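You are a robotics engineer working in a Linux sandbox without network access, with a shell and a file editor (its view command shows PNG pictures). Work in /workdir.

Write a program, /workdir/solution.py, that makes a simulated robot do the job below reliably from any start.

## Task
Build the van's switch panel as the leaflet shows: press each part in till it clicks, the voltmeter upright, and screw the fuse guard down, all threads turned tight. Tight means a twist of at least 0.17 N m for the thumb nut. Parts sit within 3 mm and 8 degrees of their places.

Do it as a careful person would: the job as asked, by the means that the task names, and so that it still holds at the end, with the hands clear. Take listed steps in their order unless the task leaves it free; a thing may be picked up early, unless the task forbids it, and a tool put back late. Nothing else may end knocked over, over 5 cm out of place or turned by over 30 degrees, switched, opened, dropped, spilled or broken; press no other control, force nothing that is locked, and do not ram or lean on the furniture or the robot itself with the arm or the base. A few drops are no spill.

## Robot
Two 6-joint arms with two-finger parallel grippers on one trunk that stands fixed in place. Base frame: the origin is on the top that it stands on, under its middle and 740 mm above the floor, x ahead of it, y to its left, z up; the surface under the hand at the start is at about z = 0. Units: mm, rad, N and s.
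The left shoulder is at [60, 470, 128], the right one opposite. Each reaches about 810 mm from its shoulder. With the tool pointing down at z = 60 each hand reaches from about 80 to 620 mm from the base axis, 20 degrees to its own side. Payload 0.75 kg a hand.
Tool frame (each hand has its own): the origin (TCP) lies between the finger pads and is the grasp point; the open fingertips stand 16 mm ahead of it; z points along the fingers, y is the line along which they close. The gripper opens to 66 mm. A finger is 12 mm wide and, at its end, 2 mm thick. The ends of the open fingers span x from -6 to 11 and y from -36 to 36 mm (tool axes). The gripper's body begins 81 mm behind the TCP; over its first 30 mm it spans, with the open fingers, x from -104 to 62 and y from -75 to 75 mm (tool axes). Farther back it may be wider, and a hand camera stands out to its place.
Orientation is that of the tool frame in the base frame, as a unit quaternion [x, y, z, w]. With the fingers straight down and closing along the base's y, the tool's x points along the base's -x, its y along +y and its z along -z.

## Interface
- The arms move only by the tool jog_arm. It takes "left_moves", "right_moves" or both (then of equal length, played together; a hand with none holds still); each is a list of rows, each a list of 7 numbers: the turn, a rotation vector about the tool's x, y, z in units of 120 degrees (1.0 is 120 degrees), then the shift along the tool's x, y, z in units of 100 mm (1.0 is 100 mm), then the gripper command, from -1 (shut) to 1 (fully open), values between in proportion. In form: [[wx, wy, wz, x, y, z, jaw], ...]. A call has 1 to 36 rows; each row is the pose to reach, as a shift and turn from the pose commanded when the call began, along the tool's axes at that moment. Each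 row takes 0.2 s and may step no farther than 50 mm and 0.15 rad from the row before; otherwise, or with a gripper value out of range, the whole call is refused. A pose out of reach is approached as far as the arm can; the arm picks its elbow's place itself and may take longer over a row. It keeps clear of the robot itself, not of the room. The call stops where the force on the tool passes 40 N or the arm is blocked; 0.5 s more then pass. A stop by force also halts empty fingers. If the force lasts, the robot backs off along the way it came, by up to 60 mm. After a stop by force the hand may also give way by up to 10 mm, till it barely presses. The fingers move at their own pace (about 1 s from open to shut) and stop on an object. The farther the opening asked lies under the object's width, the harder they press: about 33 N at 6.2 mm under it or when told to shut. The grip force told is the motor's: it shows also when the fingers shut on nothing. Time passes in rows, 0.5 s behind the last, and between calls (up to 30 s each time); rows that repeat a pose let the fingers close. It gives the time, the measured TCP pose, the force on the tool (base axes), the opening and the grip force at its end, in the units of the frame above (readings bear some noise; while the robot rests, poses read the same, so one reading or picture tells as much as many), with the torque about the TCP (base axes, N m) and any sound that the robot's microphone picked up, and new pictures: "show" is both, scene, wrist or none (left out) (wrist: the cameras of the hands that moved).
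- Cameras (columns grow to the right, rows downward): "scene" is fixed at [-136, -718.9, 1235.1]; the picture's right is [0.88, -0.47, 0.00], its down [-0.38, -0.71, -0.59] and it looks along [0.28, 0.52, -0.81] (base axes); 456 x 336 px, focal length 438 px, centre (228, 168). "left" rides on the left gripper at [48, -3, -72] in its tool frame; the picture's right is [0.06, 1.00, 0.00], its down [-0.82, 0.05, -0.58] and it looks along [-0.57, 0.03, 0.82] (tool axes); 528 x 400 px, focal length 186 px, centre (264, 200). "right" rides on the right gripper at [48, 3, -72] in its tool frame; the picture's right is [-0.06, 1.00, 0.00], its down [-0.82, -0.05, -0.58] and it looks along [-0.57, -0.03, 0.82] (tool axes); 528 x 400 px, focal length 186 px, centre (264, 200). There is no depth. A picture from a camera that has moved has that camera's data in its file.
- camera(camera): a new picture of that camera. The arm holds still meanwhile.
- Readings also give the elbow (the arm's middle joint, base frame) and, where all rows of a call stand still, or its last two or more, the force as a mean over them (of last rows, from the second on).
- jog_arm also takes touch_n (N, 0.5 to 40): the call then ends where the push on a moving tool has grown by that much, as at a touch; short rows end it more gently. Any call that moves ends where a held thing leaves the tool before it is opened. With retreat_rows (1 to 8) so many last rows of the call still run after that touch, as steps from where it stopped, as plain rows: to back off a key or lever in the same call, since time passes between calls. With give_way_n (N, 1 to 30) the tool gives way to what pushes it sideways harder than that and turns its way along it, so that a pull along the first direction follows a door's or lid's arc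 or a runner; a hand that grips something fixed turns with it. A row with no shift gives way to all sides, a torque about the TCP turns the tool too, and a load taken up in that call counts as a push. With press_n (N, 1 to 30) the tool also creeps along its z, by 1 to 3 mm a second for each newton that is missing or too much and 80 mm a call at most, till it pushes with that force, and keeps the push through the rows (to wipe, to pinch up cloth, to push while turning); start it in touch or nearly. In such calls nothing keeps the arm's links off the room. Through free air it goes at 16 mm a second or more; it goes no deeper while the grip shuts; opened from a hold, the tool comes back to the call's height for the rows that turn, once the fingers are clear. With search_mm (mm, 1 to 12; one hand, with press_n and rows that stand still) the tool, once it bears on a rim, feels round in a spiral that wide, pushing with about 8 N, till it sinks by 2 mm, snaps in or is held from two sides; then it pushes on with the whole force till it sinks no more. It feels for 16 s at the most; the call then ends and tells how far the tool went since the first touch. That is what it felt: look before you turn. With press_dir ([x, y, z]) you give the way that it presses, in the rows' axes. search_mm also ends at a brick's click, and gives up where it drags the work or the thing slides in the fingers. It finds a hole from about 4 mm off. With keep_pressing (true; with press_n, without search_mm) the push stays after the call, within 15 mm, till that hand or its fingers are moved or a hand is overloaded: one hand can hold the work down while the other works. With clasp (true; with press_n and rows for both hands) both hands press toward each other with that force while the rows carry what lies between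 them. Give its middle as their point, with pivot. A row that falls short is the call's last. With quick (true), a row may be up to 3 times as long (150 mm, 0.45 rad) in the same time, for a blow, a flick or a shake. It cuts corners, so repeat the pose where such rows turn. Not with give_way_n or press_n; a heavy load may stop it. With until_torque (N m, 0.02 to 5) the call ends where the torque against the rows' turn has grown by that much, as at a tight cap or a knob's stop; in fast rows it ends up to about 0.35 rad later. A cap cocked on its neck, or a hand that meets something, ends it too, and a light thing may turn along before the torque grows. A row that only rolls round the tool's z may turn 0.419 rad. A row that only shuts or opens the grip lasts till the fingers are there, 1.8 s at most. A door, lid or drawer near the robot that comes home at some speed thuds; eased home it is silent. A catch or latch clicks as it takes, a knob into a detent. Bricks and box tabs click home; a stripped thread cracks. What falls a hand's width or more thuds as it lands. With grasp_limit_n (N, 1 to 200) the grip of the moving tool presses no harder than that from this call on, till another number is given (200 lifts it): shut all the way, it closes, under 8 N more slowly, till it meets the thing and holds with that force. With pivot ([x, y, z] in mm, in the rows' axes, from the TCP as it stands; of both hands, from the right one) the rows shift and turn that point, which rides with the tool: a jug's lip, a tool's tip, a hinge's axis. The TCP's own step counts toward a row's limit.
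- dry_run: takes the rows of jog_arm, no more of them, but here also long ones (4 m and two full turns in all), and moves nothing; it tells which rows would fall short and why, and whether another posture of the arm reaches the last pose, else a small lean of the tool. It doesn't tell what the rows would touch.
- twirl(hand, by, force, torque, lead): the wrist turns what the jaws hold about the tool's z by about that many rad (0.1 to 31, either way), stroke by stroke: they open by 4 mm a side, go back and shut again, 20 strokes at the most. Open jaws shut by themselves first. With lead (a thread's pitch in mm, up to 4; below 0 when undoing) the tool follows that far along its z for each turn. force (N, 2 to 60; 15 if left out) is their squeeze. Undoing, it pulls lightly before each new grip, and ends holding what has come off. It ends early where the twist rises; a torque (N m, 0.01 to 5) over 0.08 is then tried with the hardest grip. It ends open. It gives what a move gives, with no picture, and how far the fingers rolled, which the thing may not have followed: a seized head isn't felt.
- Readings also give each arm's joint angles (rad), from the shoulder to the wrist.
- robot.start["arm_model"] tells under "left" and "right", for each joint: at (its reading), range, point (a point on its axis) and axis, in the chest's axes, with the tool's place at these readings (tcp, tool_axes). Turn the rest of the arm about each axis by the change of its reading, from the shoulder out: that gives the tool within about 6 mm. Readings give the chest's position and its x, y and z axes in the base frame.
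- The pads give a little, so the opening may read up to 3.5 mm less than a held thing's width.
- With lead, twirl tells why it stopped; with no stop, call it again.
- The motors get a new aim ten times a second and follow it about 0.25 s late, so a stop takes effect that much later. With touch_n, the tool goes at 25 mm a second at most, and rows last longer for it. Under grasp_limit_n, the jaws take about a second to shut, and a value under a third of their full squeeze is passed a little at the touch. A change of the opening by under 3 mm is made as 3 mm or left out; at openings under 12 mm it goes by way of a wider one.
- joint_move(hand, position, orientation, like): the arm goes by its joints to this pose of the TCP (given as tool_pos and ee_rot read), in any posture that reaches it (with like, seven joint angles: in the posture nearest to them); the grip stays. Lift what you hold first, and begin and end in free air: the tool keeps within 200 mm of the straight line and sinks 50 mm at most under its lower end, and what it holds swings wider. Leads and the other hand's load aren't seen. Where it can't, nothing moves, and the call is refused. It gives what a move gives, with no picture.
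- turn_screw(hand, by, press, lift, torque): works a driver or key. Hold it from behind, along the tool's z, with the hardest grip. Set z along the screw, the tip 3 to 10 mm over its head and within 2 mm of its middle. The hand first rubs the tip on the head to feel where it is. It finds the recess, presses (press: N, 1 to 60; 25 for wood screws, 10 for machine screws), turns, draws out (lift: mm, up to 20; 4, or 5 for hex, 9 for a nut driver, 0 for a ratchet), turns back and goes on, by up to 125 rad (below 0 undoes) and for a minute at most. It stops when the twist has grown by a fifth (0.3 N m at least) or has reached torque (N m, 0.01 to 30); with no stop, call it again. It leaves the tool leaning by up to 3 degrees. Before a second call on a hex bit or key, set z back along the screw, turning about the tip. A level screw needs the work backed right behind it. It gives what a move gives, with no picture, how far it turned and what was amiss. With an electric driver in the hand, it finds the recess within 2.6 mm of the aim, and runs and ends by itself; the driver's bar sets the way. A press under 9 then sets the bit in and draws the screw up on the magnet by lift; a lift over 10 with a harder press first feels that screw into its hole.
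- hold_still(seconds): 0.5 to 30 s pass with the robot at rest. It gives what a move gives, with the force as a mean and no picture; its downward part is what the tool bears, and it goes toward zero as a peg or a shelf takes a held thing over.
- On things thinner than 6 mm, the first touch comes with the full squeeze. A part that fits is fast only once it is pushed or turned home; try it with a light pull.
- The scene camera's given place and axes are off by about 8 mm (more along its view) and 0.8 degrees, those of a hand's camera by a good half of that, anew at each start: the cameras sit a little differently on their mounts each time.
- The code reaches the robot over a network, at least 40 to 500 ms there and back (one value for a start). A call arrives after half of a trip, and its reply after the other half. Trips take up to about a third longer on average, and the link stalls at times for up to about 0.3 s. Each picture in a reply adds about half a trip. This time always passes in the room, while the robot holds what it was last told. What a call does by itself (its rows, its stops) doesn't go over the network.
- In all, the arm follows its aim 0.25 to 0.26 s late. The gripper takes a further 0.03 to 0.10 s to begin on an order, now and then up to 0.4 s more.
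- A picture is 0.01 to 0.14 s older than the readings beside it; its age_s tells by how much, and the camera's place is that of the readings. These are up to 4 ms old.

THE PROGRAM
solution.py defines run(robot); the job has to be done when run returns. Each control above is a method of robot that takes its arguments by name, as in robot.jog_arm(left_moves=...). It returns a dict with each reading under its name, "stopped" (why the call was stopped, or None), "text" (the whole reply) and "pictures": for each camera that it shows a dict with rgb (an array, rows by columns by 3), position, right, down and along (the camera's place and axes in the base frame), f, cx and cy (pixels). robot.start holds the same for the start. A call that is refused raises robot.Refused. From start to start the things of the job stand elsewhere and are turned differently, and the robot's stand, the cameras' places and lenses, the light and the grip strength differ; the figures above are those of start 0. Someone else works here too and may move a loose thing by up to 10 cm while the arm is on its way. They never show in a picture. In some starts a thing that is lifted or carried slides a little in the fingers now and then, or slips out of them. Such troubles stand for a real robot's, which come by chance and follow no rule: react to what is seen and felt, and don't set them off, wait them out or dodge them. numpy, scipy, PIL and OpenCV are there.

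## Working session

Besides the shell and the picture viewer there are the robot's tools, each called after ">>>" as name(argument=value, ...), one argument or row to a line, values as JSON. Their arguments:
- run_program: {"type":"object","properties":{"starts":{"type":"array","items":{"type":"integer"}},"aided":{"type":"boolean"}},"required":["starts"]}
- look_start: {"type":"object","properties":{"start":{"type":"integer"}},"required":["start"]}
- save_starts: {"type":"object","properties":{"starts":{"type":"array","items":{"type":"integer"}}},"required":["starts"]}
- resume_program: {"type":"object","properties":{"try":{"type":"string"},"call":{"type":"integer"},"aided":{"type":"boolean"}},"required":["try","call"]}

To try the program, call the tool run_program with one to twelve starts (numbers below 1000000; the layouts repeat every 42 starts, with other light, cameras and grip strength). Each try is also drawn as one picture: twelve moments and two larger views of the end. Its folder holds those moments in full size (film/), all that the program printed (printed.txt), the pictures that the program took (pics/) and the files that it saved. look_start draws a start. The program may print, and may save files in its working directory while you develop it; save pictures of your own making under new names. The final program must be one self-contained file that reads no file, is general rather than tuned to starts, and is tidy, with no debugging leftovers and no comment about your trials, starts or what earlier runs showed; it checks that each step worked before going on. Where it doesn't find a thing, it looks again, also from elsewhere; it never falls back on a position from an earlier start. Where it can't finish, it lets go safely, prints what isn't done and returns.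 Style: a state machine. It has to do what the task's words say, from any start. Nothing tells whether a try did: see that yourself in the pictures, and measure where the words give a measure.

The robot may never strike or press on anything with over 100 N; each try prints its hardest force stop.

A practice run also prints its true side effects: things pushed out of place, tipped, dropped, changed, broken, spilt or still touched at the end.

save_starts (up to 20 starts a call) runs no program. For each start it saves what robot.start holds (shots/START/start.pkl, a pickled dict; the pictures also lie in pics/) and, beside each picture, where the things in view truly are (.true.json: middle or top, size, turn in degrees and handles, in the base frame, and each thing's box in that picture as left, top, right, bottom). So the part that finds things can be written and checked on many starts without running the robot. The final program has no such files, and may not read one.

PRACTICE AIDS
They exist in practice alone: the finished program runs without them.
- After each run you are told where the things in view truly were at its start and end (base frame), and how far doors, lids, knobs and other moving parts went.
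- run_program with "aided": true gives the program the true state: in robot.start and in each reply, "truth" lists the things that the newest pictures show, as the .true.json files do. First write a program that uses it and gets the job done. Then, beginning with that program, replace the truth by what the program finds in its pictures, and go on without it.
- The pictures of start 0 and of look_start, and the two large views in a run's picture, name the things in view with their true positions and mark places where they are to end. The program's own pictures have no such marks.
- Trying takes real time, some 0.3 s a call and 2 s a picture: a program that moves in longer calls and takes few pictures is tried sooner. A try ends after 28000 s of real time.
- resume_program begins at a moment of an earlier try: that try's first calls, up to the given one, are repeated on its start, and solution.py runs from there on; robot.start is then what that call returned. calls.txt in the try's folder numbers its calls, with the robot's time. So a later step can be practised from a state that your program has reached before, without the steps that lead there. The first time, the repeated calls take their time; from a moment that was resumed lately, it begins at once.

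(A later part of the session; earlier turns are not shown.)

```bash
cd /workdir && cat src/e_find.py
```

```text
# ----------------------------------------------------------------------------------------------
# Colours
# ----------------------------------------------------------------------------------------------

BACKDROPS = {"table": (160, 160, 160), "mat": (100, 112, 127), "white": (228, 225, 220)}
GREY = (100, 100, 100)
# Each paint is a mix of tones: a colour, the brightness range it shows in, its spread and its share.
PAINTS = {
    "table": [(GREY, 148, 172, 0, 0.7), (GREY, 90, 190, 0, 0.3)],
    "mat": [(BACKDROPS["mat"], 103, 123, 0.1, 0.7), (BACKDROPS["mat"], 60, 140, 0.2, 0.3)],
    "white": [(GREY, 195, 255, 0, 0.75), (GREY, 90, 255, 0, 0.25)],
    "black": [(GREY, 15, 95, 0, 0.9), (GREY, 15, 230, 0, 0.1)],
    "hole": [((60, 48, 25), 0, 60, 0.6, 1)],
    "steel": [(GREY, 50, 255, 0, 0.75), (GREY, 235, 255, 0, 0.25)],
    "wood": [((105, 80, 55), 35, 130, 0.3, 1)],
    "yellow": [((155, 126, 35), 40, 200, 0.18, 1)],
    "green": [((51, 92, 60), 20, 140, 0.22, 1)],
    "red": [((145, 48, 47), 30, 180, 0.22, 1)],
    "blue": [((55, 75, 130), 30, 170, 0.2, 1)],
    "orange": [((185, 116, 52), 60, 230, 0.2, 1)],
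    "brown": [((120, 84, 66), 35, 190, 0.22, 1)],
    "teal": [((54, 120, 122), 40, 200, 0.22, 1)],
    "clear": [((146, 160, 165), 130, 200, 0.3, 0.8), ((130, 137, 145), 125, 255, 0.5, 0.2)],
    "brass": [((130, 101, 42), 35, 200, 0.2, 0.75), ((250, 242, 170), 180, 255, 0.6, 0.25)],
}
PAINT_NAMES = [*PAINTS, "any"]
EVIDENCE = 3.0


def colour_cells(rgb):
    """The cell of the likelihood table for each colour: brightness, red over green, blue over green."""
    red, green, blue = rgb[..., 0], rgb[..., 1], rgb[..., 2]
    light = np.clip((red + green + blue) / 24, 0, 31).astype(np.int32)
    first, second = (np.clip((channel - green) / 3 + 48, 0, 95).astype(np.int32) for channel in (red, blue))
    return (light * 96 + first) * 96 + second


def likelihood_table():
    """For each paint, the log likelihood of each cell, against that of an unknown surface."""
    light, first, second = np.meshgrid(np.arange(4, 256, 8), *[np.arange(-142.5, 144, 3)] * 2,
                                       indexing="ij", sparse=True)
    table = []
    for tones in PAINTS.values():
        density = 0
        for (red, green, blue), darkest, lightest, spread_, share in tones:
            angle = np.arctan2(blue - green, red - green)
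            strength = np.hypot(blue - green, red - green) * (3 * light / (red + green + blue)) ** 0.75
            along = first * np.cos(angle) + second * np.sin(angle) - strength
            across = second * np.cos(angle) - first * np.sin(angle)
            noise = 2.5 + 0.012 * light
            wide, narrow = np.hypot(noise, spread_ * strength), np.hypot(noise, 0.07 * strength)
            outside = np.maximum(np.maximum(darkest - light, light - lightest), 0) / 6
            density = density + share / (wide * narrow * (lightest - darkest + 15)) * (
                1 + ((along / wide) ** 2 + (across / narrow) ** 2 + outside ** 2) / 8) ** -5
        table.append(np.log(density.ravel() * 4e5 + np.exp(-EVIDENCE)))
    return np.array(table + [0 * table[0]], np.float32)


LIKELIHOOD = likelihood_table()


def paint_numbers(solids):
    return np.array([PAINT_NAMES.index(solid.paint if solid.paint in PAINTS else "any") for solid in solids])


class Look:
    """A view in even light, with what the known scene would show at each pixel."""

    def __init__(self, view, scene):
        self.view = view
        rows, columns = view.free.shape
        self.grid = np.stack(np.meshgrid(np.arange(1, columns, 2.0), np.arange(1, rows, 2.0)), -1)
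        self.rays = view.rays(self.grid)
        self.depth = np.full(self.grid.shape[:2], 1e4, np.float32)
        self.backdrop = np.full(self.grid.shape[:2], PAINT_NAMES.index("any"))
        self.add(scene.bodies)
        self.rgb = view.rgb * self.gain()
        self.cells = colour_cells(cv2.GaussianBlur(self.rgb, (0, 0), 0.5))

    def add(self, bodies):
        """Draws solids into the backdrop."""
        for place, solid in bodies:
            corners = carry(inverse(self.view.camera) @ place, solid.corners())
            if corners[:, 2].max() < 1:
                continue
            pixels = self.view.pixels(corners) / 2 if corners[:, 2].min() > 1 else np.array([(0, 0), (1e3, 1e3)])
            (left, top), (right, bottom) = np.clip([pixels.min(0), pixels.max(0) + 1], 0, 1e3).astype(int)
            window = np.s_[top:bottom, left:right]
            eye = carry(inverse(place), self.view.camera[:3, 3])
            _, depth = first_hit([solid], eye, self.rays[window] @ place[:3, :3])
            self.backdrop[window][depth < self.depth[window]] = paint_numbers([solid])[0]
            self.depth[window] = np.minimum(self.depth[window], depth)

    def including(self, bodies):
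        other = copy.copy(self)
        other.depth, other.backdrop = self.depth.copy(), self.backdrop.copy()
        other.add(bodies)
        return other

    def gain(self):
        """The factor for each pixel and channel that gives the bench and the mat their own colours."""
        wanted = np.array([BACKDROPS.get(name, (0, 0, 0)) for name in PAINT_NAMES], np.float32)[self.backdrop]
        seen = sample(self.view.rgb, self.grid)
        usable = (wanted[..., 0] > 0) & (sample(self.view.free, self.grid) > 0.99)
        ratios = np.log((wanted + 1) / (seen + 1))
        unclipped = usable & (seen.max(2) < 250)
        if unclipped.sum() < 200:
            return np.float32(1)
        light = ratios.mean(2)
        cast = np.median((ratios - light[..., None])[unclipped], axis=0)
        usable &= abs(ratios - light[..., None] - cast).max(2) < 0.07
        field_ = np.full(light.shape, np.median(light[unclipped]), np.float32)
        for width, tolerance in ((30, 0.5), (14, 0.25), (8, 0.15)):
            weight = (usable & (abs(light - field_) < tolerance)).astype(np.float32)
            field_ += cv2.GaussianBlur((light - field_) * weight, (0, 0), width) / (
                cv2.GaussianBlur(weight, (0, 0), width) + 0.02)
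        return np.exp(cv2.resize(field_, self.view.free.shape[::-1])[..., None] + cast).astype(np.float32)

    def at(self, image, pixels, scale=1):
        column, row = np.moveaxis((pixels / scale).astype(int), -1, 0)
        return image[row.clip(0, image.shape[0] - 1), column.clip(0, image.shape[1] - 1)]

    def evidence(self, paints, pixels):
        """From -1 to 1: how much better than the backdrop each of some paints explains each pixel."""
        cells = self.at(self.cells, pixels)
        backdrop = np.max([LIKELIHOOD[self.at(self.backdrop, pixels + offset, 2), cells]
                           for offset in ((-1, -1), (1, 1), (-1, 1), (1, -1))], axis=0)
        return np.array([np.clip((LIKELIHOOD[paint, cells] - backdrop) / EVIDENCE, -1, 1) for paint in paints])

    def open_to(self, points, slack=4.0):
        """Whether neither the hand nor the scene hides points."""
        seen = carry(inverse(self.view.camera), points)
        pixels = self.view.pixels(seen)
        return ((self.at(self.view.free, pixels) > 0.5) & (seen[..., 2] > 20)
                & (self.at(self.depth, pixels, 2) > seen[..., 2] - slack))


# ----------------------------------------------------------------------------------------------
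# Finding a part's pose
# ----------------------------------------------------------------------------------------------

class Match:
    """Scores poses of a part near a spot by how well its paints cover what some looks show there."""

    def __init__(self, part, spot, looks, rays_across=19):
        self.part, self.radius = part, length(part.half[1:] if part.round else part.half)
        self.eyes, self.rays, self.values, self.limits = [], [], [], []
        disc = np.stack(np.meshgrid(*[spread(rays_across)] * 2), -1).reshape(-1, 2)
        disc = disc[np.hypot(*disc.T) < 1] * (self.radius + 5)
        self.cell = (2 * (self.radius + 5) / rays_across) ** 2
        for look in looks:
            eye = look.view.camera[:3, 3]
            ahead = unit(spot - eye)
            right = unit(np.cross(look.view.camera[:3, 1], ahead))
            points = spot + disc @ [right, np.cross(ahead, right)]
            points = points[look.open_to(points, self.radius + 5)]
            pixels = look.view.project(points)
            values = look.evidence(paint_numbers(part.solids), pixels)
            self.limits.append((look.at(look.depth, pixels, 2) + 2) / ((points - eye) @ look.view.camera[:3, 2]))
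            self.eyes.append(eye)
            self.rays.append(points - eye)
            self.values.append(np.vstack([values, 0 * values[:1]]))

    def covered(self, places):
        """For each look, the solid that each ray meets in each pose."""
        for eye, rays, limits in zip(self.eyes, self.rays, self.limits):
            local = ((vectors @ places[:, :3, :3]).astype(np.float32) for vectors in (eye - places[:, None, :3, 3], rays))
            hits, depths = first_hit(self.part.solids, *local)
            yield np.where(depths < limits, hits, -1)

    def scores(self, places):
        return sum(values[hits, np.arange(values.shape[1])].sum(1)
                   for values, hits in zip(self.values, self.covered(places)))

    def middle(self, guess):
        """The point that lies behind the middle of the part's paints in all looks."""
        normal, right = 0.02 * np.eye(3), 0.02 * guess
        for eye, rays, values in zip(self.eyes, self.rays, self.values):
            weights = np.maximum(values.max(0) - 0.3, 0)
            if weights.sum() > 1:
                ray = unit(weights @ rays)
                across = np.eye(3) - np.outer(ray, ray)
                normal, right = normal + across, right + across @ eye
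        return np.linalg.solve(normal, right)

    def quality(self, place):
        """From -1 to 1: how well the paints fit inside the outline, less what is left over around it."""
        inside, left_over, count = 0.0, 0.0, 1e-6
        for values, (hits,) in zip(self.values, self.covered(place[None])):
            inside += values[hits, np.arange(len(hits))].sum()
            left_over += np.maximum(values.max(0) - 0.5, 0)[hits < 0].sum()
            count += (hits >= 0).sum()
        return (inside - left_over) / max(count, 0.6 * self.part.half[0] * self.part.half[1] * 4 / self.cell)

    def search(self, places, spreads, keep=4, brood=24):
        """Improves the best of some resting poses by ever smaller random steps; gives them best first."""
        chance = np.random.default_rng(0)
        places = settled(self.part, places)
        places = places[np.argsort(-self.scores(places))[:keep]]
        for spread_ in spreads:
            steps = chance.normal(size=(brood, 6)) * spread_
            steps[0] = 0
            tried = settled(self.part, places[:, None] @ np.array([nudge(step) for step in steps]))
            scores = self.scores(tried.reshape(-1, 4, 4)).reshape(len(places), brood)
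            order = np.argsort(-scores.max(1))[:max(2, 3 * len(places) // 4)]
            places = tried[order, scores.argmax(1)[order]]
        return places


def settled(part, places):
    """Poses lowered or raised until they rest on what lies under them."""
    places = places.copy()
    places[..., 2, 3] -= part.hover(places)
    return places


def orientations(round_):
    """Turns that come near any way in which a part may lie."""
    turns = []
    for tilt in range(0, 181, 30):
        for yaw in np.linspace(0, 360, max(1, round(14 * np.sin(np.radians(tilt)))), endpoint=False):
            turns += [turn_deg(2, yaw) @ turn_deg(0, tilt) @ turn_deg(2, spin_)
                      for spin_ in ((0,) if round_ else range(0, 180, 30))]
    return np.array(turns)


ORIENTATIONS = {round_: orientations(round_) for round_ in (False, True)}


def edge_finds(look, part, place, reach):
    """Points on a part's paint edges, the pixels at which the look shows them, and the normals there."""
    view, to_part = look.view, inverse(place) @ look.view.camera
    to_camera, eye = inverse(to_part), to_part[:3, 3]
    points, along = (np.vstack(column) for column in zip(*(solid.edges(eye, 1.5) for solid in part.solids)))
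    pixels, tangents, normals = view.across(carry(to_camera, points), along @ to_part[:3, :3])
    _, depth = first_hit(part.solids, eye, points - eye)
    good = ((1 - depth) * length(eye) < 0.5) & look.open_to(carry(place, points))
    sides = []
    for side in (-1, 1):
        hits, _ = first_hit(part.solids, eye, view.rays(pixels + 0.3 * side * normals) @ place[:3, :3])
        backdrop = look.at(look.backdrop, pixels + 1.5 * side * normals, 2)
        sides.append(np.where(hits < 0, backdrop, paint_numbers(part.solids)[hits])[:, None])
        good &= look.at(view.free, pixels + (1 + reach / 2) * side * normals) > 0.5
    steps, before, after = profiles(look.rgb, pixels, tangents, normals, reach)
    leads = [np.tanh((LIKELIHOOD[sides[0], cells] - LIKELIHOOD[sides[1], cells]) / EVIDENCE)
             for cells in (colour_cells(before), colour_cells(after))]
    change = np.linalg.norm(np.sqrt(after.clip(0)) - np.sqrt(before.clip(0)), axis=-1)
    offsets, strength = strongest(steps, change * np.clip(0.25 + leads[0] - leads[1], 0, 1.25), reach)
    good &= (sides[0] != sides[1])[:, 0]
    found = good & (strength > 0.6)
    return points[found], (pixels + offsets[:, None] * normals)[found], normals[found], good.sum()


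def refine(part, place, looks, reaches=(4, 3, 2, 1.5), spreads=(0.3, 0.3, 0.3, 8, 8, 8), frame=None):
    """Moves a pose until the part's edges lie on those in the looks; gives it and the share that do.

    Each look may be off by a fraction of a pixel. The spreads tell how far the part may turn
    about a frame's axes and shift along them.
    """
    expected, slips = place, np.zeros((len(looks), 2))
    pivot = np.eye(4) if frame is None else inverse(place) @ frame
    axes, lever = pivot[:3, :3].T, np.cross(np.eye(3), pivot[:3, 3]).T
    weighted = np.block([[axes, 0 * axes], [axes @ lever, axes]]) / np.array(spreads)[:, None]
    trust = block_diag(weighted.T @ weighted, np.eye(slips.size) / 0.4 ** 2)
    for reach in reaches:
        finds = [edge_finds(look, part, place, reach) for look in looks]
        for _ in range(3):
            rows, errors = [], []
            for i, (look, (points, pixels, normals, _)) in enumerate(zip(looks, finds)):
                to_camera = inverse(look.view.camera) @ place
                seen = carry(to_camera, points)
                slopes = look.view.slopes(seen, normals) @ to_camera[:3, :3]
                rows.append(np.c_[np.cross(points, slopes), slopes, np.kron(np.eye(len(looks))[i], normals)])
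                errors.append(((pixels - look.view.pixels(seen) - slips[i]) * normals).sum(1))
            rows, errors = np.vstack(rows), np.concatenate(errors)
            weights = 1 / (1 + (2.5 * errors / reach) ** 2) ** 2
            pull = trust @ np.r_[difference(place, expected), -slips.ravel()]
            step = np.linalg.solve(rows.T @ (rows * weights[:, None]) + trust, rows.T @ (weights * errors) + pull)
            place, slips = place @ nudge(step), slips + step[6:].reshape(-1, 2)
    return place, np.exp(-(errors / 0.8) ** 2).sum() / (sum(find[3] for find in finds) + 10)


def fit_near(part, spot, looks):
    """The resting pose near a spot that fits the looks best, and its quality."""
    if not looks:
        return shift(*spot), 0.0
    for _ in range(2):
        spot = Match(part, spot, looks).middle(spot)
    match, fine = Match(part, spot, looks), Match(part, spot, looks, 36)
    spreads = [np.r_[[0.16] * 3, [match.radius / 8] * 3] * scale for scale in (1, 0.8, 0.6, 0.4)]
    starts = shift(*spot) @ ORIENTATIONS[part.round]
    tilts = np.digitize(starts[:, 2, 2], (-0.8, 0.8))
    found = [match.search(starts[tilts == tilt], spreads, 8 if tilt == 1 else 3) for tilt in range(3)]
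    places = [*found[1][:2], *(settled(part, part.toppled(places[0])) for places in found)]
    return polish(part, places, looks, fine)


def polish(part, places, looks, match):
    """The best of some poses and of their near rivals, refined, and its quality."""
    best = max((judge(part, place, looks, match) for place in places), key=lambda fit: fit[1])
    if best[1] > 0.1:
        level = part.toppled(best[0])
        rivals = [level, level @ turn_deg(0, 180), best[0] @ turn_deg(0, 180),
                  best[0] @ shift(0, 0, 4), best[0] @ shift(0, 0, -4)]
        best = max([best] + [judge(part, settled(part, rival), looks, match) for rival in rivals], key=lambda fit: fit[1])
    return best


def judge(part, place, looks, match):
    """A pose refined, and from -1 to 1 how well its paints, its edges and its footing fit."""
    place, edges = refine(part, place, looks)
    footing = 0.05 * np.clip(abs(part.hover(place)) - 1.5, 0, 4) + 0.02 * np.clip(part.wobble(place) - 6, 0, 6)
    return place, (match.quality(place) + edges) / 2 - footing


def best_fit(part, looks, guesses):
    """The best of some guesses (handicap, pose, spreads, frame of the spreads), refined, and its quality."""
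    match, fits = Match(part, guesses[0][1][:3, 3], looks, 36), []
    for handicap, place, spreads, frame in guesses:
        place, edges = refine(part, place, looks, spreads=spreads, frame=frame)
        fits.append((place, (edges if part.kind == "guard" else (match.quality(place) + edges) / 2) - handicap))
    return max(fits, key=lambda fit: fit[1])


def fit_at_rest(part, place, look):
    """A resting part's pose corrected by one look."""
    return best_fit(part, [look], [(0, place, (0.02, 0.02, 0.1, 4, 4, 0.5), shift(*place[:3, 3]))])


def fit_in_hand(part, place, look):
    """A held part's pose, which may have turned or slid between the pads."""
    pads = look.view.tool @ shift(PAD_MIDDLE, 0, FINGERTIP - 4)
    guesses = [(0, place, (0.02, 0.025, 0.02, 1.5, 0.5, 1.5), pads)]
    for angle, out in ((0, 0), (0, 3), (-15, 0), (15, 0), (-35, 0), (35, 0)):
        slid = pads @ shift(0, 0, out) @ turn_deg(1, angle) @ inverse(pads) @ place
        guesses.append((0.05 + abs(angle) / 400, slid, (0.03, 0.15, 0.05, 4, 0.5, 4), pads))
    return best_fit(part, [look], guesses)


def fit_at_seat(part, seat, looks, heights):
    """The pose of a part that stands in its seat at one of some heights."""
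    return best_fit(part, looks, [(0, shift(0, 0, height) @ seat, (0.04, 0.04, 0.02, 0.7, 0.7, 2), seat) for height in heights])


NEEDLE = 120.0


def read_dial(part, place, looks):
    """The angle from the voltmeter's x to the top of its scale, by its red needle; None if that is not seen."""
    angles, radii = np.meshgrid(np.radians(np.arange(360)), np.arange(4, 11.1, 0.5), indexing="ij")
    points = carry(place, np.stack([radii * np.cos(angles), radii * np.sin(angles), np.full(radii.shape, part.half[2])], -1))
    total, count = np.zeros(360), np.full(360, 1e-3)
    for look in looks:
        if unit(look.view.camera[:3, 3] - place[:3, 3]) @ place[:3, 2] > 0.5:
            red, green, blue = np.moveaxis(sample(look.rgb, look.view.project(points)), -1, 0)
            seen = look.open_to(points)
            total, count = total + ((red - (green + blue) / 2) * seen).sum(1), count + seen.sum(1)
    redness = gaussian_filter1d(total / count, 3, mode="wrap")
    redness -= np.median(redness)
    near = redness.argmax() + np.arange(-10, 11)
    if redness.max() < 9 or count[near % 360].min() < 8:
        return None
    return float(np.average(near, weights=np.maximum(redness[near % 360] - redness.max() / 2, 0))) - NEEDLE
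```

```bash
cd /workdir && cat src/e_survey.py src/g_look.py
```

```text
# ----------------------------------------------------------------------------------------------
# Keeping track of the parts
# ----------------------------------------------------------------------------------------------

MAP_PITCH = 4.0
MAP = np.stack(np.meshgrid(np.arange(-340, 260, MAP_PITCH), np.arange(-590, 590, MAP_PITCH), [0.0],
                           indexing="ij"), -1)[:, :, 0]
MAP[..., 2] = floor_height(MAP + (0, 0, 100))
FAINT_FIT, GOOD_FIT = 0.12, 0.3


def paint_maps(paints, looks, height):
    """For each paint, the mean evidence of it at a height above each spot of the bench."""
    points = MAP + (0, 0, height)
    total, count = np.zeros((len(paints), *MAP.shape[:2])), np.full(MAP.shape[:2], 0.3)
    for look in looks:
        seen = look.open_to(points) & (np.linalg.norm(points - look.view.camera[:3, 3], axis=-1) < 480)
        total[:, seen] += look.evidence([PAINT_NAMES.index(paint) for paint in paints], look.view.project(points[seen]))
        count += seen
    return total / count


def peaks(image, least, apart):
    """The map's cells at which an image has its high points, highest first."""
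    tops = (image >= cv2.dilate(image, np.ones((2 * apart + 1,) * 2))) & (image > least)
    return sorted(map(tuple, np.argwhere(tops)), key=lambda cell: -image[cell])


def nearest_looks(looks, spot, count=4):
    seeing = [look for look in looks if look.open_to(spot[None], 15)[0]]
    return sorted(seeing, key=lambda look: length(look.view.camera[:3, 3] - spot))[:count]


def find_guard(part, looks):
    """The clear guard's pose, by a search for a strip of its size, and the fit's quality."""
    shown = paint_maps(["clear"], looks, 18)[0].clip(-0.4, 1)
    x, y = np.meshgrid(*[np.arange(-32, 33) * MAP_PITCH] * 2, indexing="ij")
    found = []
    for yaw in np.radians(np.arange(0, 180, 3)):
        along, across = abs(x * np.cos(yaw) + y * np.sin(yaw)), abs(y * np.cos(yaw) - x * np.sin(yaw))
        strip, around = ((along < GUARD[0] / 2 + extra) & (across < GUARD[1] / 2 + extra) for extra in (0, 12))
        score = cv2.filter2D(shown, -1, (1.0 * strip - 0.5 * (around & ~strip)) / strip.sum())
        cell = np.unravel_index(score.argmax(), score.shape)
        found.append((score[cell], shift(*MAP[cell] + (0, 0, 9)) @ turn(2, yaw)))
    return fit_guard(part, settled(part, max(found, key=lambda item: item[0])[1]), looks)


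def fit_guard(part, place, looks):
    """The guard's pose near a given one, and the fit's quality."""
    ends = [carry(place, (x, 0, 9)) for x in (-80, 0, 80)]
    looks = list({id(look): look for end in ends for look in nearest_looks(looks, end, 3)}.values())
    if not looks:
        return place, 0.0
    return max((refine(part, place @ shift(x, 0, 0), looks, (6, 4, 4, 3, 2, 1.5), spreads=(0.01, 0.1, 0.1, 10, 10, 3))
                for x in (-14, -7, 0, 7, 14)), key=lambda fit: fit[1])


class Bench:
    """The furniture, and the parts as they were last seen."""

    def __init__(self, robot_foot):
        self.fixed = furniture(robot_foot)
        self.parts = kit()

    def bodies(self, *without):
        return [body for part in self.parts if part.place is not None and part not in without for body in part.bodies()]

    def scene(self, *without):
        return Scene(self.fixed + self.bodies(*without))

    def loose(self):
        return [part for part in self.parts if not part.done and part.place is not None]

    def lost(self):
        return [part for part in self.parts if not part.done and part.place is None]

    def looks(self, views):
        return [Look(view, self.scene(*self.loose())) for view in views]

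    def amid_others(self, part, looks):
        return [look.including(self.bodies(part)) for look in looks]

    def refit(self, part, looks):
        """A part's pose near where it was last seen, and the fit's quality."""
        looks, spot = self.amid_others(part, looks), part.place[:3, 3]
        if part.kind == "guard":
            return fit_guard(part, part.place, looks)
        looks = nearest_looks(looks, spot)
        fits = [polish(part, [part.place], looks, Match(part, spot, looks, 36)), fit_near(part, spot, looks)]
        if length((part.place - part.seat)[:2, 3]) < 15:
            fits.append(fit_at_seat(part, part.seat, looks, np.arange(0, part.entry, 4)))
        return max(fits, key=lambda fit: fit[1])

    def confirm(self, part, looks):
        """Corrects a part's pose by close looks; it is lost if they show nothing or another part there."""
        place, quality = self.refit(part, looks)
        #dev dev.fit('close', part, place, self.amid_others(part, looks), quality, place[:3, 3] - part.place[:3, 3], round(lean(place[:3, 2])))
        if quality < GOOD_FIT:
            part.decoys.append(part.place[:3, 3])
        part.place = place if quality > GOOD_FIT else None
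        looks = self.amid_others(part, looks)
        for other in self.parts:
            if part.place is not None and not other.done and other.kind == part.kind != "nut" and other is not part:
                if judge(other, place, looks, Match(other, place[:3, 3], looks, 36))[1] > quality + 0.04:
                    #dev log('it is the', other.name)
                    part.place, other.place = other.place, place
                    return self.confirm(other, looks)

    def review(self, looks, *besides):
        """Marks as lost the parts that are no longer where some looks should show them."""
        for part in self.loose():
            spot = part.place[:3, 3]
            near = [look for look in nearest_looks(self.amid_others(part, looks), spot)
                    if length(look.view.camera[:3, 3] - spot) < 280]
            if part not in besides and len(near) > 1 and part.kind != "guard":
                if Match(part, spot, near).quality(part.place) < 0.1:
                    place, quality = self.refit(part, looks)
                    #dev log('review', part.name, round(quality, 2), place[:3, 3] - spot)
                    part.place = place if quality > GOOD_FIT else None

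    def discover(self, looks, least):
        """Finds lost parts among what the looks show and the known things do not explain."""
        looks = [look.including(self.bodies()) for look in looks]
        for kinds in (("rocker", "module"), ("nut", "knob"), ("fuse",)):
            wanted = [part for part in self.lost() if part.kind in kinds]
            for quality, part, place in sorted(self.candidates(wanted, looks), key=lambda fit: -fit[0]):
                if quality > least and part.place is None and self.unclaimed(part, place[:3, 3]):
                    #dev log('found', part.name, round(quality, 2), place[:3, 3], round(lean(place[:3, 2])))
                    part.place = place
                    for look in looks:
                        look.add(part.bodies())
        for part in self.lost():
            if part.kind == "guard":
                place, quality = find_guard(part, looks)
                #dev log('found', part.name, round(quality, 2), place[:3, 3], round(lean(place[:3, 2])))
                part.place = place if quality > least else None

    def unclaimed(self, part, spot):
        """Whether a spot is neither another part's nor one where a close look did not show this part."""
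        return (all(length(other.place[:3, 3] - spot) > 9 + other.half[1] for other in self.loose())
                and sum(length(decoy - spot) < 15 for decoy in part.decoys) < 2)

    @staticmethod
    def candidates(parts, looks):
        """Fits of some parts at the spots that show most of their colours: (quality, part, pose)."""
        fits = []
        for colour, kind in sorted({(part.colour, part.kind) for part in parts}):
            alike = [part for part in parts if (part.colour, part.kind) == (colour, kind)]
            size, paints = alike[0].half[2], [colour] + ["white"] * (colour == "black" and kind == "module")
            heights = (4, 10) if kind == "fuse" else (size, 2 * size)
            layers = [cv2.GaussianBlur(paint_maps(paints, looks, height).max(0).clip(0), (0, 0), size / 2 / MAP_PITCH)
                      for height in heights]
            for cell in peaks(np.max(layers, axis=0), 0.12, 4)[:2 + 2 * len(alike)]:
                spot = MAP[cell] + (0, 0, heights[np.argmax([layer[cell] for layer in layers])])
                for part in alike:
                    place, quality = fit_near(part, spot, nearest_looks(looks, spot))
                    fits.append((quality, part, place))
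        return fits


def console_error(look, point):
    """By how much the console, near a point, lies off where the arm's readings put it."""
    view = look.view
    heights = view.camera[2, 3] + look.depth * look.rays[..., 2]
    clear = cv2.resize((heights < FACE + 1).astype(np.uint8), view.free.shape[::-1]) * view.free
    found = sight_marks(view, FACE_MARKS, view.camera, clear, 3)
    if found is None:
        return np.zeros(3)
    camera, spread_ = found
    seen = carry(inverse(camera), point)
    slopes = camera[:3, :3] @ np.c_[np.cross(np.eye(3), seen).T, np.eye(3)]
    return np.linalg.solve(np.eye(3) + slopes @ spread_ @ slopes.T / 0.8 ** 2, carry(view.camera, seen) - point)


# ----------------------------------------------------------------------------------------------
# Where to look from
# ----------------------------------------------------------------------------------------------

PARK = (-110, 400, 230)
CALIBRATION_VIEWS = ((90, 155, 0, 0, 0), (60, 145, 60, 0, 20), (60, 145, -60, 0, -15), (60, 135, -120, 25, 0),
                     (40, 130, -90, 40, 0), (100, 135, 0, 25, 25), (130, 135, 30, -20, 0),
                     (90, 135, 90, 0, -20), (90, 130, -30, 10, -30))


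def leaning(towards, degrees, yaw):
    """The tool's axes when it points down, turned by a yaw and leant so that the hand lies to one side."""
    return turn_deg(2, towards) @ turn_deg(1, degrees) @ turn_deg(2, yaw - towards) @ DOWN


def park_posture(arm):
    return arm.posture(shift(*np.multiply(PARK, (1, arm.side, 1))) @ DOWN)


def calibrate_on_console(arm):
    """Finds the console from above, then looks at it from many postures to learn the arm's errors."""
    views = []
    for x, y in ((-20, 90), (-50, 40), (-20, 160)):
        view = arm.follow(arm.swing(arm.joints, arm.posture(shift(x, arm.side * y, 230) @ DOWN)), look=True)
        score, console = find_console(view)
        view.camera = inverse(console) @ view.camera
        views.append(view)
        if score > 0.4 and arm.sight(view, 14):
            arm.base = arm.base - console[:3, 3]
            arm.calibrate()
            break
    else:
        raise Setback(f"the {arm.name} camera does not find the console")
    for y, z, yaw, sideways, ahead in CALIBRATION_VIEWS:
        q = arm.posture(shift(-15, arm.side * y, z) @ turn_deg(0, -arm.side * sideways) @ turn_deg(1, ahead)
                        @ turn_deg(2, arm.side * yaw) @ DOWN)
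        if q is not None:
            views.append(arm.follow(arm.swing(arm.joints, q), look=True))
            if arm.sight(views[-1], 14 if len(arm.sightings) < 4 else 6):
                arm.calibrate()
    if len(arm.sightings) < 6:
        raise Setback(f"the {arm.name} camera saw the console too seldom to rely on it")
    arm.find_finger_roll(views)
    return views


def survey_postures(arm, round_):
    """Postures from which the camera sees each spot on this arm's side of the bench twice or more.

    Each further round of them looks from other places.
    """
    varied = shift(35 * np.sin(2.1 * round_), 35 * np.sin(1.3 * round_), -25 * (round_ % 3)) @ turn_deg(2, 35 * np.sin(2 * round_))
    stands = ((-130, 60, 0), (-150, 260, 0), (-130, 470, 0), (-30, 330, 90), (20, 480, 0), (30, 300, 0),
              (90, 420, 0), (-10, 400, -90), (-130, 200, -90), (30, 90, 0))
    return [q for x, y, yaw in stands
            if (q := arm.posture(shift(x, arm.side * y, 190) @ varied @ turn_deg(2, arm.side * yaw) @ DOWN)) is not None]


def close_postures(arm, scene, part, count=3):
    """Postures from which the camera sees a part between the fingers, from well spread directions."""
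    options, spot, distance = [], part.place[:3, 3], 95.0 if part.kind == "guard" else 55.0
    leans = [(0, 0)] + list(itertools.product(range(0, 360, 60), (18, 36)))
    for (towards, degrees), back in itertools.product(leans, (distance, distance + 35)):
        if len(options) > 14 and degrees != 18:
            continue
        for yaw in range(0, 360, 30):
            tool = shift(*spot) @ leaning(towards, degrees, yaw) @ shift(10, 0, -back)
            q = arm.posture(tool)
            if q is not None and abs(q[5]) < 2.8 and arm.slack(scene, q, FULL_OPENING, 12) > 10:
                eye = (tool @ arm.mount())[:3, 3]
                low = spot + [(x, y, -3) for x in (-12, 12) for y in (-12, 12)]
                hidden = (scene.depths(eye, low - eye).min(0) < 0.88).mean()
                cost = 0.004 * degrees + 0.004 * (back - distance) + hidden + 0.02 * abs(lean(unit(eye - spot)) - 28)
                options.append((cost, unit(eye - spot), q))
    chosen = []
    while options and len(chosen) < count:
        chosen.append(min(options, key=lambda option: option[0] + 0.02 * abs(option[2] - arm.joints).sum()
                          - min([0.7] + [length(option[1] - other[1]) for other in chosen])))
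        options = [option for option in options if option is not chosen[-1]]
    return sorted((q for _, _, q in chosen), key=lambda q: q[5] * (1 if arm.joints[5] < 0 else -1))
```

```bash
cd /workdir && cat src/f_arm.py
```

```text
# ----------------------------------------------------------------------------------------------
# One arm: calibration and motion
# ----------------------------------------------------------------------------------------------

ROW_TURN, ROW_SHIFT, ROWS_PER_CALL = np.radians(120), 100.0, 36
FRICTION_LAG = np.radians([0.27, 0.11, 0.47, 0.15, 0.10, 0.34])
LOAD_LAG = np.radians([0.0, 0.07, 0.0, 0.0, 0.0, 0.0])
SAG = np.radians([0.0, 0.143, 0.14, 0.8, 0.6, 0.0])
STIFFNESS = np.array([150, 210, 215, 45, 58, 15])
CONSOLE_AHEAD, CROSSING_HEIGHT = 340.0, 52.0
ERROR_SPREAD = np.r_[np.radians([8, 0.7, 0.7, 3, 2]), np.radians([0.6, 0.6, 4]), 5, 5, 5, 200, 200, 5]
SIGHT_NOISE = np.diag(np.r_[np.radians([0.07] * 3), 0.2, 0.2, 0.2] ** 2)


def read_pose(reply, name):
    return pose(Rotation.from_quat(reply[name + "_ee_rot"]).as_matrix(), reply[name + "_tool_pos"])


class Arm:
    """Turns poses in the bench frame into the robot's rows, and its readings back into poses."""

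    def __init__(self, robot, name):
        self.robot, self.name = robot, name
        self.side = 1 if name == "left" else -1
        self.linkage = Linkage(name, robot.start)
        picture = robot.start["pictures"][name]
        camera = pose(np.array([picture["right"], picture["down"], picture["along"]]).T, picture["position"])
        self.given_mount = nudge(difference(read_pose(robot.start, name), camera))
        self.offsets = np.zeros(6)
        self.mount_error = np.zeros(6)
        self.base = np.array([-CONSOLE_AHEAD, 0, 0])
        self.sightings = []
        self.jaw = 1.0
        self.trim = np.zeros(6)
        self.load = np.zeros((0, 4))
        self.sounds = []
        self.take_readings(robot.start)
        self.aim = self.joints - self.sag(self.joints)

    # -- what the arm knows of itself

    def take_readings(self, reply):
        self.reply = reply
        self.joints = self.linkage.sharpened(np.delete(reply[self.name + "_joint angles"], 2), read_pose(reply, self.name))
        self.opening = reply[self.name + "_opening"]
        self.force = np.array(reply[self.name + "_ft_force"])
        self.sounds += str(reply.get("heard", "")).split()

    def tool_at(self, q):
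        return shift(*self.base) @ self.linkage.tool(q + self.offsets)

    @property
    def tool(self):
        return self.tool_at(self.joints)

    @property
    def tips(self):
        return carry(self.tool, (PAD_MIDDLE, 0, FINGERTIP))

    def mount(self):
        return self.given_mount @ nudge(self.mount_error)

    def posture(self, tool):
        """The joint angles for a tool pose, with the wrist bent the usual way; None if out of range."""
        for q in self.linkage.solutions(shift(*-self.base) @ tool)[:1]:
            q = wrap(q - self.offsets)
            if self.linkage.room(q) > 0.06 and q[4] > 0.25:
                return q
        return None

    def posture_near(self, tool, q):
        found = self.linkage.nearest(shift(*-self.base) @ tool, q + self.offsets)
        return None if found is None else found - self.offsets

    def calibrate(self):
        """Fits the joints' offsets, the camera's mount and the arm's place to all sightings."""
        start = np.r_[self.offsets[:5], self.mount_error, self.base]
        expected = np.r_[np.zeros(11), self.base[:2], 0]
        weights = [np.linalg.inv(np.linalg.cholesky(spread + SIGHT_NOISE)) for _, _, spread in self.sightings]

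        def misfit(values):
            self.offsets = np.r_[values[:5], self.offsets[5]]
            self.mount_error, self.base = values[5:11], values[11:]
            mount = self.mount()
            errors = [weight @ difference(camera, self.tool_at(q) @ mount)
                      for (q, camera, _), weight in zip(self.sightings, weights)]
            return np.r_[np.ravel(errors), (values - expected) / ERROR_SPREAD]

        best = least_squares(misfit, start, x_scale=ERROR_SPREAD, loss="soft_l1", f_scale=2.0)
        return float(np.sqrt(np.mean(misfit(best.x) ** 2)))

    def sight(self, view, reach):
        found = sight_marks(view, FACE_MARKS, view.camera, view.free, reach)
        if found is not None:
            self.sightings.append((view.joints, *found))
        return found is not None

    def find_finger_roll(self, views):
        """Sets the last joint's offset so that the fingertips in the pictures lie along the tool's y."""
        blend = copy.copy(views[0])
        blend.rgb = np.mean([view.rgb for view in views], axis=0)
        found = sight_marks(blend, finger_marks(blend.opening), self.mount(), np.ones_like(blend.free), 10)
        if found is None:
            raise Setback(f"the {self.name} camera does not show the fingers where they belong")
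        tips = np.array([(PAD_MIDDLE, side * blend.opening / 2, FINGERTIP) for side in (-1, 1)])
        eye, rays = self.mount()[:3, 3], carry(inverse(found[0]), tips) @ self.mount()[:3, :3].T
        tips = eye + rays * (FINGERTIP - eye[2]) / rays[:, 2:]
        roll = heading(tips[1] - tips[0]) - np.pi / 2
        self.offsets[5] += self.linkage.sense * roll
        self.mount_error = difference(self.given_mount, turn(2, -roll) @ self.mount())

    def look(self):
        return View(self.robot.camera(camera=self.name)["pictures"][self.name], self)

    # -- rows

    def sag(self, q):
        return SAG * self.linkage.weight_torques(q)

    def lag(self, q):
        return FRICTION_LAG + LOAD_LAG * abs(self.linkage.weight_torques(q))

    def aims(self, path):
        """Aims that lead a path by what friction and weight will hold the joints back."""
        q, aims = self.joints, []
        lead = np.clip(self.aim - self.trim + self.sag(q) - q, -self.lag(q), self.lag(q))
        for target in path:
            lag = self.lag(target)
            lead = np.clip(lead + 40 * (target - q), -lag, lag)
            aims.append(target + lead - self.sag(target) + self.trim)
            q = target
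        return aims

    def send(self, aims, look=False, **options):
        """Plays aims as rows; gives the picture if one is asked for."""
        while aims:
            now, aims = aims[:ROWS_PER_CALL], aims[ROWS_PER_CALL:]
            start = self.linkage.tool(self.aim)
            steps = [difference(start, self.linkage.tool(aim)) for aim in now]
            rows = [[*map(float, step[:3] / ROW_TURN), *map(float, step[3:] / ROW_SHIFT), self.jaw] for step in steps]
            show = "wrist" if look and not aims else "none"
            self.take_readings(self.robot.jog_arm(**{self.name + "_moves": rows}, show=show, **options))
            self.aim = now[-1]
            if self.reply["stopped"]:
                self.aim = self.joints
                raise Setback(f"the {self.name} arm was stopped: {self.reply['stopped']}")
        return View(self.reply["pictures"][self.name], self) if look else None

    def follow(self, path, look=False, **options):
        """Goes through joint postures, one to a row or more where a row would be too long."""
        aims, last = [], self.aim
        for aim in self.aims(path):
            step = difference(self.linkage.tool(last), self.linkage.tool(aim))
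            count = int(max(length(step[:3]) / 0.135, length(step[3:]) / 45)) + 1
            aims += [last + (aim - last) * (i + 1) / count for i in range(count)]
            last = aim
        return self.send(aims + [last] * (2 if look else 1), look, **options)

    def swing(self, start, end):
        """The postures on the way by the joints."""
        count = int(np.abs(end - start).max() / 0.1) + 2
        return [start + (end - start) * t for t in (1 - np.cos(np.linspace(0, np.pi, count + 3)[1:])) / 2]

    def line(self, q, end, step=12.0):
        """The postures on the straight way from a posture to a tool pose; None if there is none."""
        start = self.tool_at(q)
        way = difference(start, end)
        count = int(max(length(way[3:]) / step, length(way[:3]) / 0.1)) + 1
        path = []
        for i in range(count):
            following = self.posture_near(start @ nudge(way * (i + 1) / count), q)
            if following is None or self.linkage.room(following) < 0.03 or np.abs(following - q).max() > 0.35:
                return None
            q = following
            path.append(q)
        return path

    def slack(self, scene, q, opening=None, enough=20.0, laden=True):
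        """The least gap between the scene and the forearm, the hand and what it holds."""
        frames = [shift(*self.base) @ frame for frame in self.linkage.frames(q + self.offsets)]
        fingers = finger_pair(self.opening if opening is None else opening)
        forearm = np.array([(x, 0, 0, 50) for x in range(0, 300, 50)])
        groups = (moved(frames[-1], np.vstack([fingers, self.load]) if laden else fingers),
                  moved(frames[-1], BODY_BALLS), moved(frames[2], forearm))
        return min(scene.slack(group, enough) for group in groups)

    def lowest(self, q):
        """The height of the lowest point of the fingers and of what they hold."""
        return moved(self.tool_at(q), np.vstack([finger_pair(self.opening), self.load]))[:, 2].min()

    def raised(self, q, height):
        """A posture with the hand higher up: straight above, or else by the shoulder alone."""
        above = self.posture_near(shift(0, 0, height) @ self.tool_at(q), q)
        if above is not None and self.linkage.room(above) > 0.03 and above[4] > 0.2:
            return above
        return q - (0, height / 500, 0, 0, 0, 0)

    def travel(self, scene, goal, look=False):
        """Goes to a posture by the joints, with the hand raised as far as the way needs it."""
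        wanted = min(self.slack(scene, self.joints) - 2, self.slack(scene, goal) - 2, 14.0)
        ways = []
        far = length((self.tool_at(goal) - self.tool)[:3, 3]) > 40
        for height in (0, 40, 80, 130, 200):
            tops = [self.raised(q, max(height, far * (CROSSING_HEIGHT - self.lowest(q)))) for q in (self.joints, goal)]
            stops = [self.joints, *tops, goal]
            path = [q for start, end in itertools.pairwise(stops) if np.abs(end - start).max() > 0.01
                    for q in self.swing(start, end)] + [goal]
            ways.append((min(self.slack(scene, start + (end - start) * t)
                             for start, end in itertools.pairwise([self.joints] + path) for t in (0.5, 1)), path))
            if ways[-1][0] >= wanted:
                break
        slack, path = max(ways, key=lambda way: way[0])
        if slack < min(wanted, 3.0):
            raise Setback(f"the {self.name} arm finds no free way")
        self.trim = np.zeros(6)
        return self.follow(path, look)

    def glide(self, end, step=12.0, look=False, **options):
        path = self.line(self.joints, end, step)
        if path is None:
            raise Setback(f"the {self.name} arm cannot go straight there")
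        return self.follow(path, look, **options)

    def miss(self, tool):
        """How far the fingertips are from where a tool pose would have them."""
        tips = [(PAD_MIDDLE, y, z) for y in (-15, 15) for z in (5, 30)]
        return float(np.linalg.norm(carry(tool, tips) - carry(self.tool, tips), axis=1).max())

    def settle(self, tool, within=0.7, tries=4):
        """Corrects the aim, in free air, until the tool has come to a pose that it was sent to."""
        target = self.posture_near(tool, self.joints)
        for _ in range(tries):
            if self.miss(tool) < within:
                break
            self.trim = np.clip(self.trim + 0.8 * (target - self.joints), -0.03, 0.03)
            self.follow([target])

    def relax(self):
        """Aims at where the tool is, so that it neither creeps nor strains against anything."""
        self.trim = np.zeros(6)
        self.send([self.joints - self.sag(self.joints)])

    def open_to(self, opening):
        """Sets the opening for the rows to come."""
        self.jaw = float(np.clip(2 * opening / FULL_OPENING - 1, -1, 1))

    def set_jaw(self, opening, look=False, **options):
        self.open_to(opening)
        return self.send([self.aim] * 2, look, **options)

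    def reset_aim(self, q):
        """Sets the aim, in free air, by the one call that takes an absolute pose."""
        tool = self.linkage.tool(q)
        self.take_readings(self.robot.joint_move(
            hand=self.name, position=tool[:3, 3].tolist(), like=np.insert(q, 2, 0).tolist(),
            orientation=Rotation.from_matrix(tool[:3, :3]).as_quat().tolist()))
        self.aim, self.trim = q, np.zeros(6)

    # -- in touch with things

    def give(self, q, point, force):
        """How far beyond a posture the soft joints must aim for a point of the hand to push with a force."""
        points, axes, _ = self.linkage.axes(q + self.offsets)
        return np.cross(axes, point - self.base - points) @ force / 1000 / STIFFNESS

    def pushing(self, tool, point, force):
        """The aim at which a point of the hand, with the tool at a pose, pushes down with a force."""
        q = self.posture_near(tool, self.joints)
        if q is None:
            raise Setback(f"the {self.name} arm cannot push there")
        return q - self.sag(q) + self.give(q, point, (0, 0, -force))

    def push(self, tool, point, force):
        aim = self.pushing(tool, point, force)
        self.send([(self.aim + aim) / 2, aim])

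    def adopt(self, reply):
        """Takes the readings of a call that moved the aim by itself, and infers the aim from them."""
        self.take_readings(reply)
        self.aim = self.joints
        if "commanded pose is now the measured one" not in reply["text"]:
            self.aim = self.joints - self.sag(self.joints) - self.give(self.joints, self.tool[:3, 3], self.force)

    def feel_in(self, radius, force):
        """Presses straight down and feels round until what the hand holds has found its way in."""
        lower = self.posture_near(shift(0, 0, -1) @ self.tool, self.joints)
        down = unit(difference(self.linkage.tool(self.joints), self.linkage.tool(lower))[3:])
        rows = {self.name + "_moves": [[0] * 6 + [self.jaw]] * 2}
        self.adopt(self.robot.jog_arm(**rows, press_n=force, press_dir=down.tolist(), search_mm=radius))

    def twirl(self, angle, **options):
        self.adopt(self.robot.twirl(hand=self.name, by=angle, **options))
        self.open_to(self.opening)
```

```bash
cd /workdir && cat src/h_plan.py
```

```text
# ----------------------------------------------------------------------------------------------
# Choosing grasps
# ----------------------------------------------------------------------------------------------

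APPROACH, LIFT, FINGER_ROOM = 32.0, 30.0, 10.0
REST_SPOTS = ([(-112, y) for y in range(-240, 241, 60)] + [(-195, y) for y in (-120, -40, 40, 120)]
              + [(x, y) for x in (-50, 40) for y in (-290, -225, 225, 290)])
REGRASP_EFFORT = 3.0


@dataclass(eq=False)
class Grasp:
    """The tool's pose in a part's frame, the part's width between the fingers, and their room around it.

    Only a square grasp, with the pads flat on the part, is fit to take it to its seat.
    """
    tool: np.ndarray
    width: float
    room: float = FINGER_ROOM
    square: bool = True

    @property
    def tilt(self):
        return lean(-self.tool[:3, 2])


def grasp_at(frame, depth, width, middle=PAD_MIDDLE):
    """The grasp along a frame's x, from its z, with its origin so deep behind the fingertips."""
    return Grasp(frame @ turn_deg(2, 90) @ DOWN @ shift(-middle, 0, depth - FINGERTIP), width)


def grasps_of(part):
    """Grasps across the guard, and along the x of other parts, so that these can be tipped upright."""
    if part.kind == "guard":
        return [grasp_at(shift(-32, 0, 0) @ turn_deg(2, -90) @ turn_deg(0, tilt), 5, GUARD[1])
                for tilt in (0, -12, 12, -24, 24)]
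    grasps = []
    for tilt in np.arange(180, -180, -15 if part.round else -7.5):
        tilted = turn_deg(0, tilt)
        sine, cosine = tilted[2, 1:3]
        if part.kind == "rocker":
            grasps.append(grasp_at(shift(0, 0, 6.2) @ tilted, 7, 43.2))
        elif part.kind == "fuse":
            aside = np.sign(sine) * (1.9 - 5 * abs(cosine)) * (abs(sine) > 0.3)
            grasps.append(grasp_at(shift(0, aside, 4.4 - 2.4 * cosine) @ tilted, 0, 18.9))
        elif part.kind == "module" and abs(tilt) < 120:
            grasps.append(grasp_at(shift(0, 0, 11.5) @ tilted, 6, 35.6))
        elif part.kind == "module":
            grasps.append(grasp_at(shift(0, 0, -9) @ tilted, 5, 27.7))
        elif part.kind == "knob":
            grasps.append(grasp_at(tilted, 4, 24))
        else:
            grasps.append(grasp_at(shift(0, 0, 1.5) @ tilted, 5, 25, PAD_MIDDLE if tilt else 0))
    return grasps


def makeshift_grasps(part):
    """For a part in a tight spot: the usual grasps with less room, and pinches from above any way round."""
    less = shift(0, 0, 0 if part.kind == "fuse" else -2.5)
    grasps = [Grasp(grasp.tool @ less, grasp.width, FINGER_ROOM / 2) for grasp in grasps_of(part)]
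    depth = min(4, part.place[2, 3] - carry(part.place, part.hull)[:, 2].min() - 0.4)
    for yaw, aside, tilt in itertools.product(range(0, 360, 15), (0, -4, 4), (0, -20, 20)):
        frame = shift(*part.place[:3, 3]) @ turn_deg(2, yaw) @ shift(0, aside, 0)
        across = carry(inverse(frame) @ part.place, part.hull)[:, 0]
        frame = frame @ shift((across.min() + across.max()) / 2, 0, abs(tilt) / 12) @ turn_deg(0, tilt)
        if np.ptp(across) < FULL_OPENING - FINGER_ROOM:
            grasps.append(Grasp(grasp_at(inverse(part.place) @ frame, depth, 0).tool, np.ptp(across), 6, False))
    return grasps


def alike_turns(part, place):
    """The turns about its own axis, in degrees, that leave a part's shape as it is."""
    if not part.round:
        return 0, 180
    return np.degrees(np.arctan2(-place[2, 0], place[2, 1])) + np.arange(0, 360, 15)


def standing(part, turned, height):
    """A turned pose of a part, with its lowest point at some height."""
    return shift(0, 0, height - carry(turned, part.hull)[:, 2].min()) @ turned


def effort(arm, scene, tool, opening, gap, margin=4.0):
    """How awkward it is to have the open hand at a pose and to come and go; infinite if it cannot be."""
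    if tool[2, 2] > -0.5:
        return np.inf
    postures = []
    for place in (tool, tool @ shift(0, 0, -APPROACH), shift(0, 0, LIFT) @ tool):
        postures.append(arm.posture(place))
        if postures[-1] is None or abs(postures[-1] - postures[0]).max() > 0.6:
            return np.inf
    fingers = scene.slack(moved(tool, finger_pair(opening)), 6)
    if fingers < gap or scene.slack(moved(tool, BODY_BALLS), 5) < margin or arm.slack(scene, postures[1], opening, 5, False) < margin:
        return np.inf
    q = postures[0]
    return ((lean(-tool[:3, 2]) / 45) ** 2 + max(0, 0.5 - arm.linkage.room(q)) * 3 + max(0, 0.7 - q[4]) * 2
            + max(0, -0.3 - q[2]) + max(0, gap + 2 - fingers) / 3)


def easiest(ways):
    """Of tuples that begin with an effort, the one with the least; None if none can be done."""
    return min((way for way in ways if np.isfinite(way[0])), key=lambda way: way[0], default=None)


class Planner:
    """Finds the ways to take one part to its seat: at once, or by putting it down in a better pose."""

    def __init__(self, arms, bench, part, held=False):
        self.arms, self.part = arms, part
        self.scene = bench.scene(part)
        self.grasps = grasps_of(part)
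        self.gap = -0.2 if part.kind == "fuse" else 0.8
        self.held = held
        self.steepest = {"nut": 4, "module": 22, "knob": 22}.get(part.kind, 62) + 3 * held
        self.seat_way, self.rest_way, self.outlook = map(cache, (self.seat_way, self.rest_way, self.outlook))

    def effort(self, arm, grasp, place):
        """The grasp that the hand has in fact is allowed closer to things than the planned ones."""
        gap, margin = (self.gap - 1.5, 0.5) if self.held and grasp not in self.grasps else (self.gap, 4.0)
        return effort(arm, self.scene, place @ grasp.tool, grasp.width + grasp.room, gap, margin)

    def seat_way(self, arm, grasp, dial):
        """(effort, pose) of the best way round in which to hold the part to its seat, or None."""
        part = self.part
        if not grasp.square or grasp.tilt > self.steepest:
            return None
        turns = alike_turns(part, part.seat) if dial is None else (-dial,)
        return easiest((1.5 * self.effort(arm, grasp, shift(0, 0, part.leeway) @ seat), seat)
                       for seat in (part.seat @ turn_deg(2, angle) for angle in turns))

    def outlook(self, spot, yaw, tilt):
        """The effort that remains once the part rests in a pose; infinite if there is no room for it."""
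        place = settled(self.part, shift(*spot, 30) @ turn_deg(2, yaw) @ turn_deg(0, tilt))
        balls = moved(shift(0, 0, 3) @ place, self.part.balls)
        if self.scene.slack(balls, 3) < 2.9 or np.ptp(floor_height(balls[:, :3] + (0, 0, 100))) > 0:
            return np.inf
        picks = self.picks(self.grasps, place, None)
        way = self.direct(picks) or easiest((8 + cost + grasp.tilt / 10 + abs(spot[1]) / 100,)
                                            for cost, _, grasp, _, _ in picks)
        return REGRASP_EFFORT + way[0] if way else np.inf

    def rests(self, arm, grasp, tilt):
        """The ways to let go of the part so that it comes to rest with some tilt: (effort, pose)."""
        part = self.part
        releases = [(0, 0), (0, 4)] if part.kind == "guard" else [(0, 0), (6, 0), (-6, 0), (12, 0), (-12, 0), (0, 4)]
        tipped = [(abs(askew) / 12 + drop / 2, standing(part, turn_deg(0, tilt + askew), drop)) for askew, drop in releases]
        for spot, yaw in itertools.product(REST_SPOTS, range(0, 360, 30)):
            stand = shift(*spot, floor_height(np.r_[spot, 100])) @ turn_deg(2, yaw)
            for cost, place in tipped:
                cost += self.effort(arm, grasp, stand @ place)
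                if np.isfinite(cost):
                    alike_yaw = 0 if part.round and tilt == 0 else (yaw + 180 * (tilt < 0)) % (360 if tilt else 180)
                    yield cost + self.outlook(spot, alike_yaw, abs(tilt)), stand @ place
                    break

    def rest_way(self, arm, grasp):
        """(effort, pose) of the best place in which to let go of the part for another grasp, or None."""
        upright = None if self.part.kind == "fuse" else easiest(self.rests(arm, grasp, 0))
        if upright or self.part.kind == "guard":
            return upright
        return easiest(way for tilt in (90, -90) for way in self.rests(arm, grasp, tilt))

    def picks(self, grasps, place, dial):
        """Each way to pick the part up from a pose: (effort, arm, grasp, alike pose, dial)."""
        picks = []
        for grasp in grasps:
            for angle in alike_turns(self.part, place) if grasp.square else (0,):
                alike = place @ turn_deg(2, angle)
                tool = alike @ grasp.tool
                if tool[2, 2] < -0.5 and abs(tool[2, 1]) < (0.3 if self.part.round else 0.8):
                    picks += [(self.effort(arm, grasp, alike) + 3 * abs(tool[2, 1]), arm, grasp, alike,
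                               None if dial is None else dial - angle) for arm in self.arms]
        return [pick for pick in picks if np.isfinite(pick[0])]

    def direct(self, picks):
        """The best of some picks after which the part can go straight to its seat, or None."""
        return easiest((cost + way[0], arm, grasp, alike, dial) for cost, arm, grasp, alike, dial in picks
                       if (way := self.seat_way(arm, grasp, dial)))

    @staticmethod
    def varied(picks):
        """The easiest picks that differ in the arm, the tilt or the side that the camera is on."""
        kinds = {}
        for pick in sorted(picks, key=lambda pick: pick[0]):
            _, arm, grasp, _, _ = pick
            kinds.setdefault((arm, round(grasp.tilt / 15 + 0.1), grasp.tool[2, 0] > 0), pick)
        return kinds.values()

    def pick(self, whim):
        """The pick to begin with, or None. A whim shuffles picks that differ by less than it in effort."""
        chance, part = np.random.default_rng(round(100 * whim)), self.part
        for grasps in (self.grasps, makeshift_grasps(part)):
            picks = [(cost + whim * chance.random(), *pick) for cost, *pick in self.picks(grasps, part.place, part.dial)]
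            best = self.direct(picks)
            bound = REGRASP_EFFORT + (3 if part.kind == "fuse" else 0.5)
            for cost, arm, grasp, alike, dial in self.varied(picks):
                if (best is None or cost + bound < best[0]) and (way := self.rest_way(arm, grasp)):
                    best = easiest([(cost + way[0], arm, grasp, alike, dial)] + [best] * bool(best))
            if best:
                return best
        return None
```

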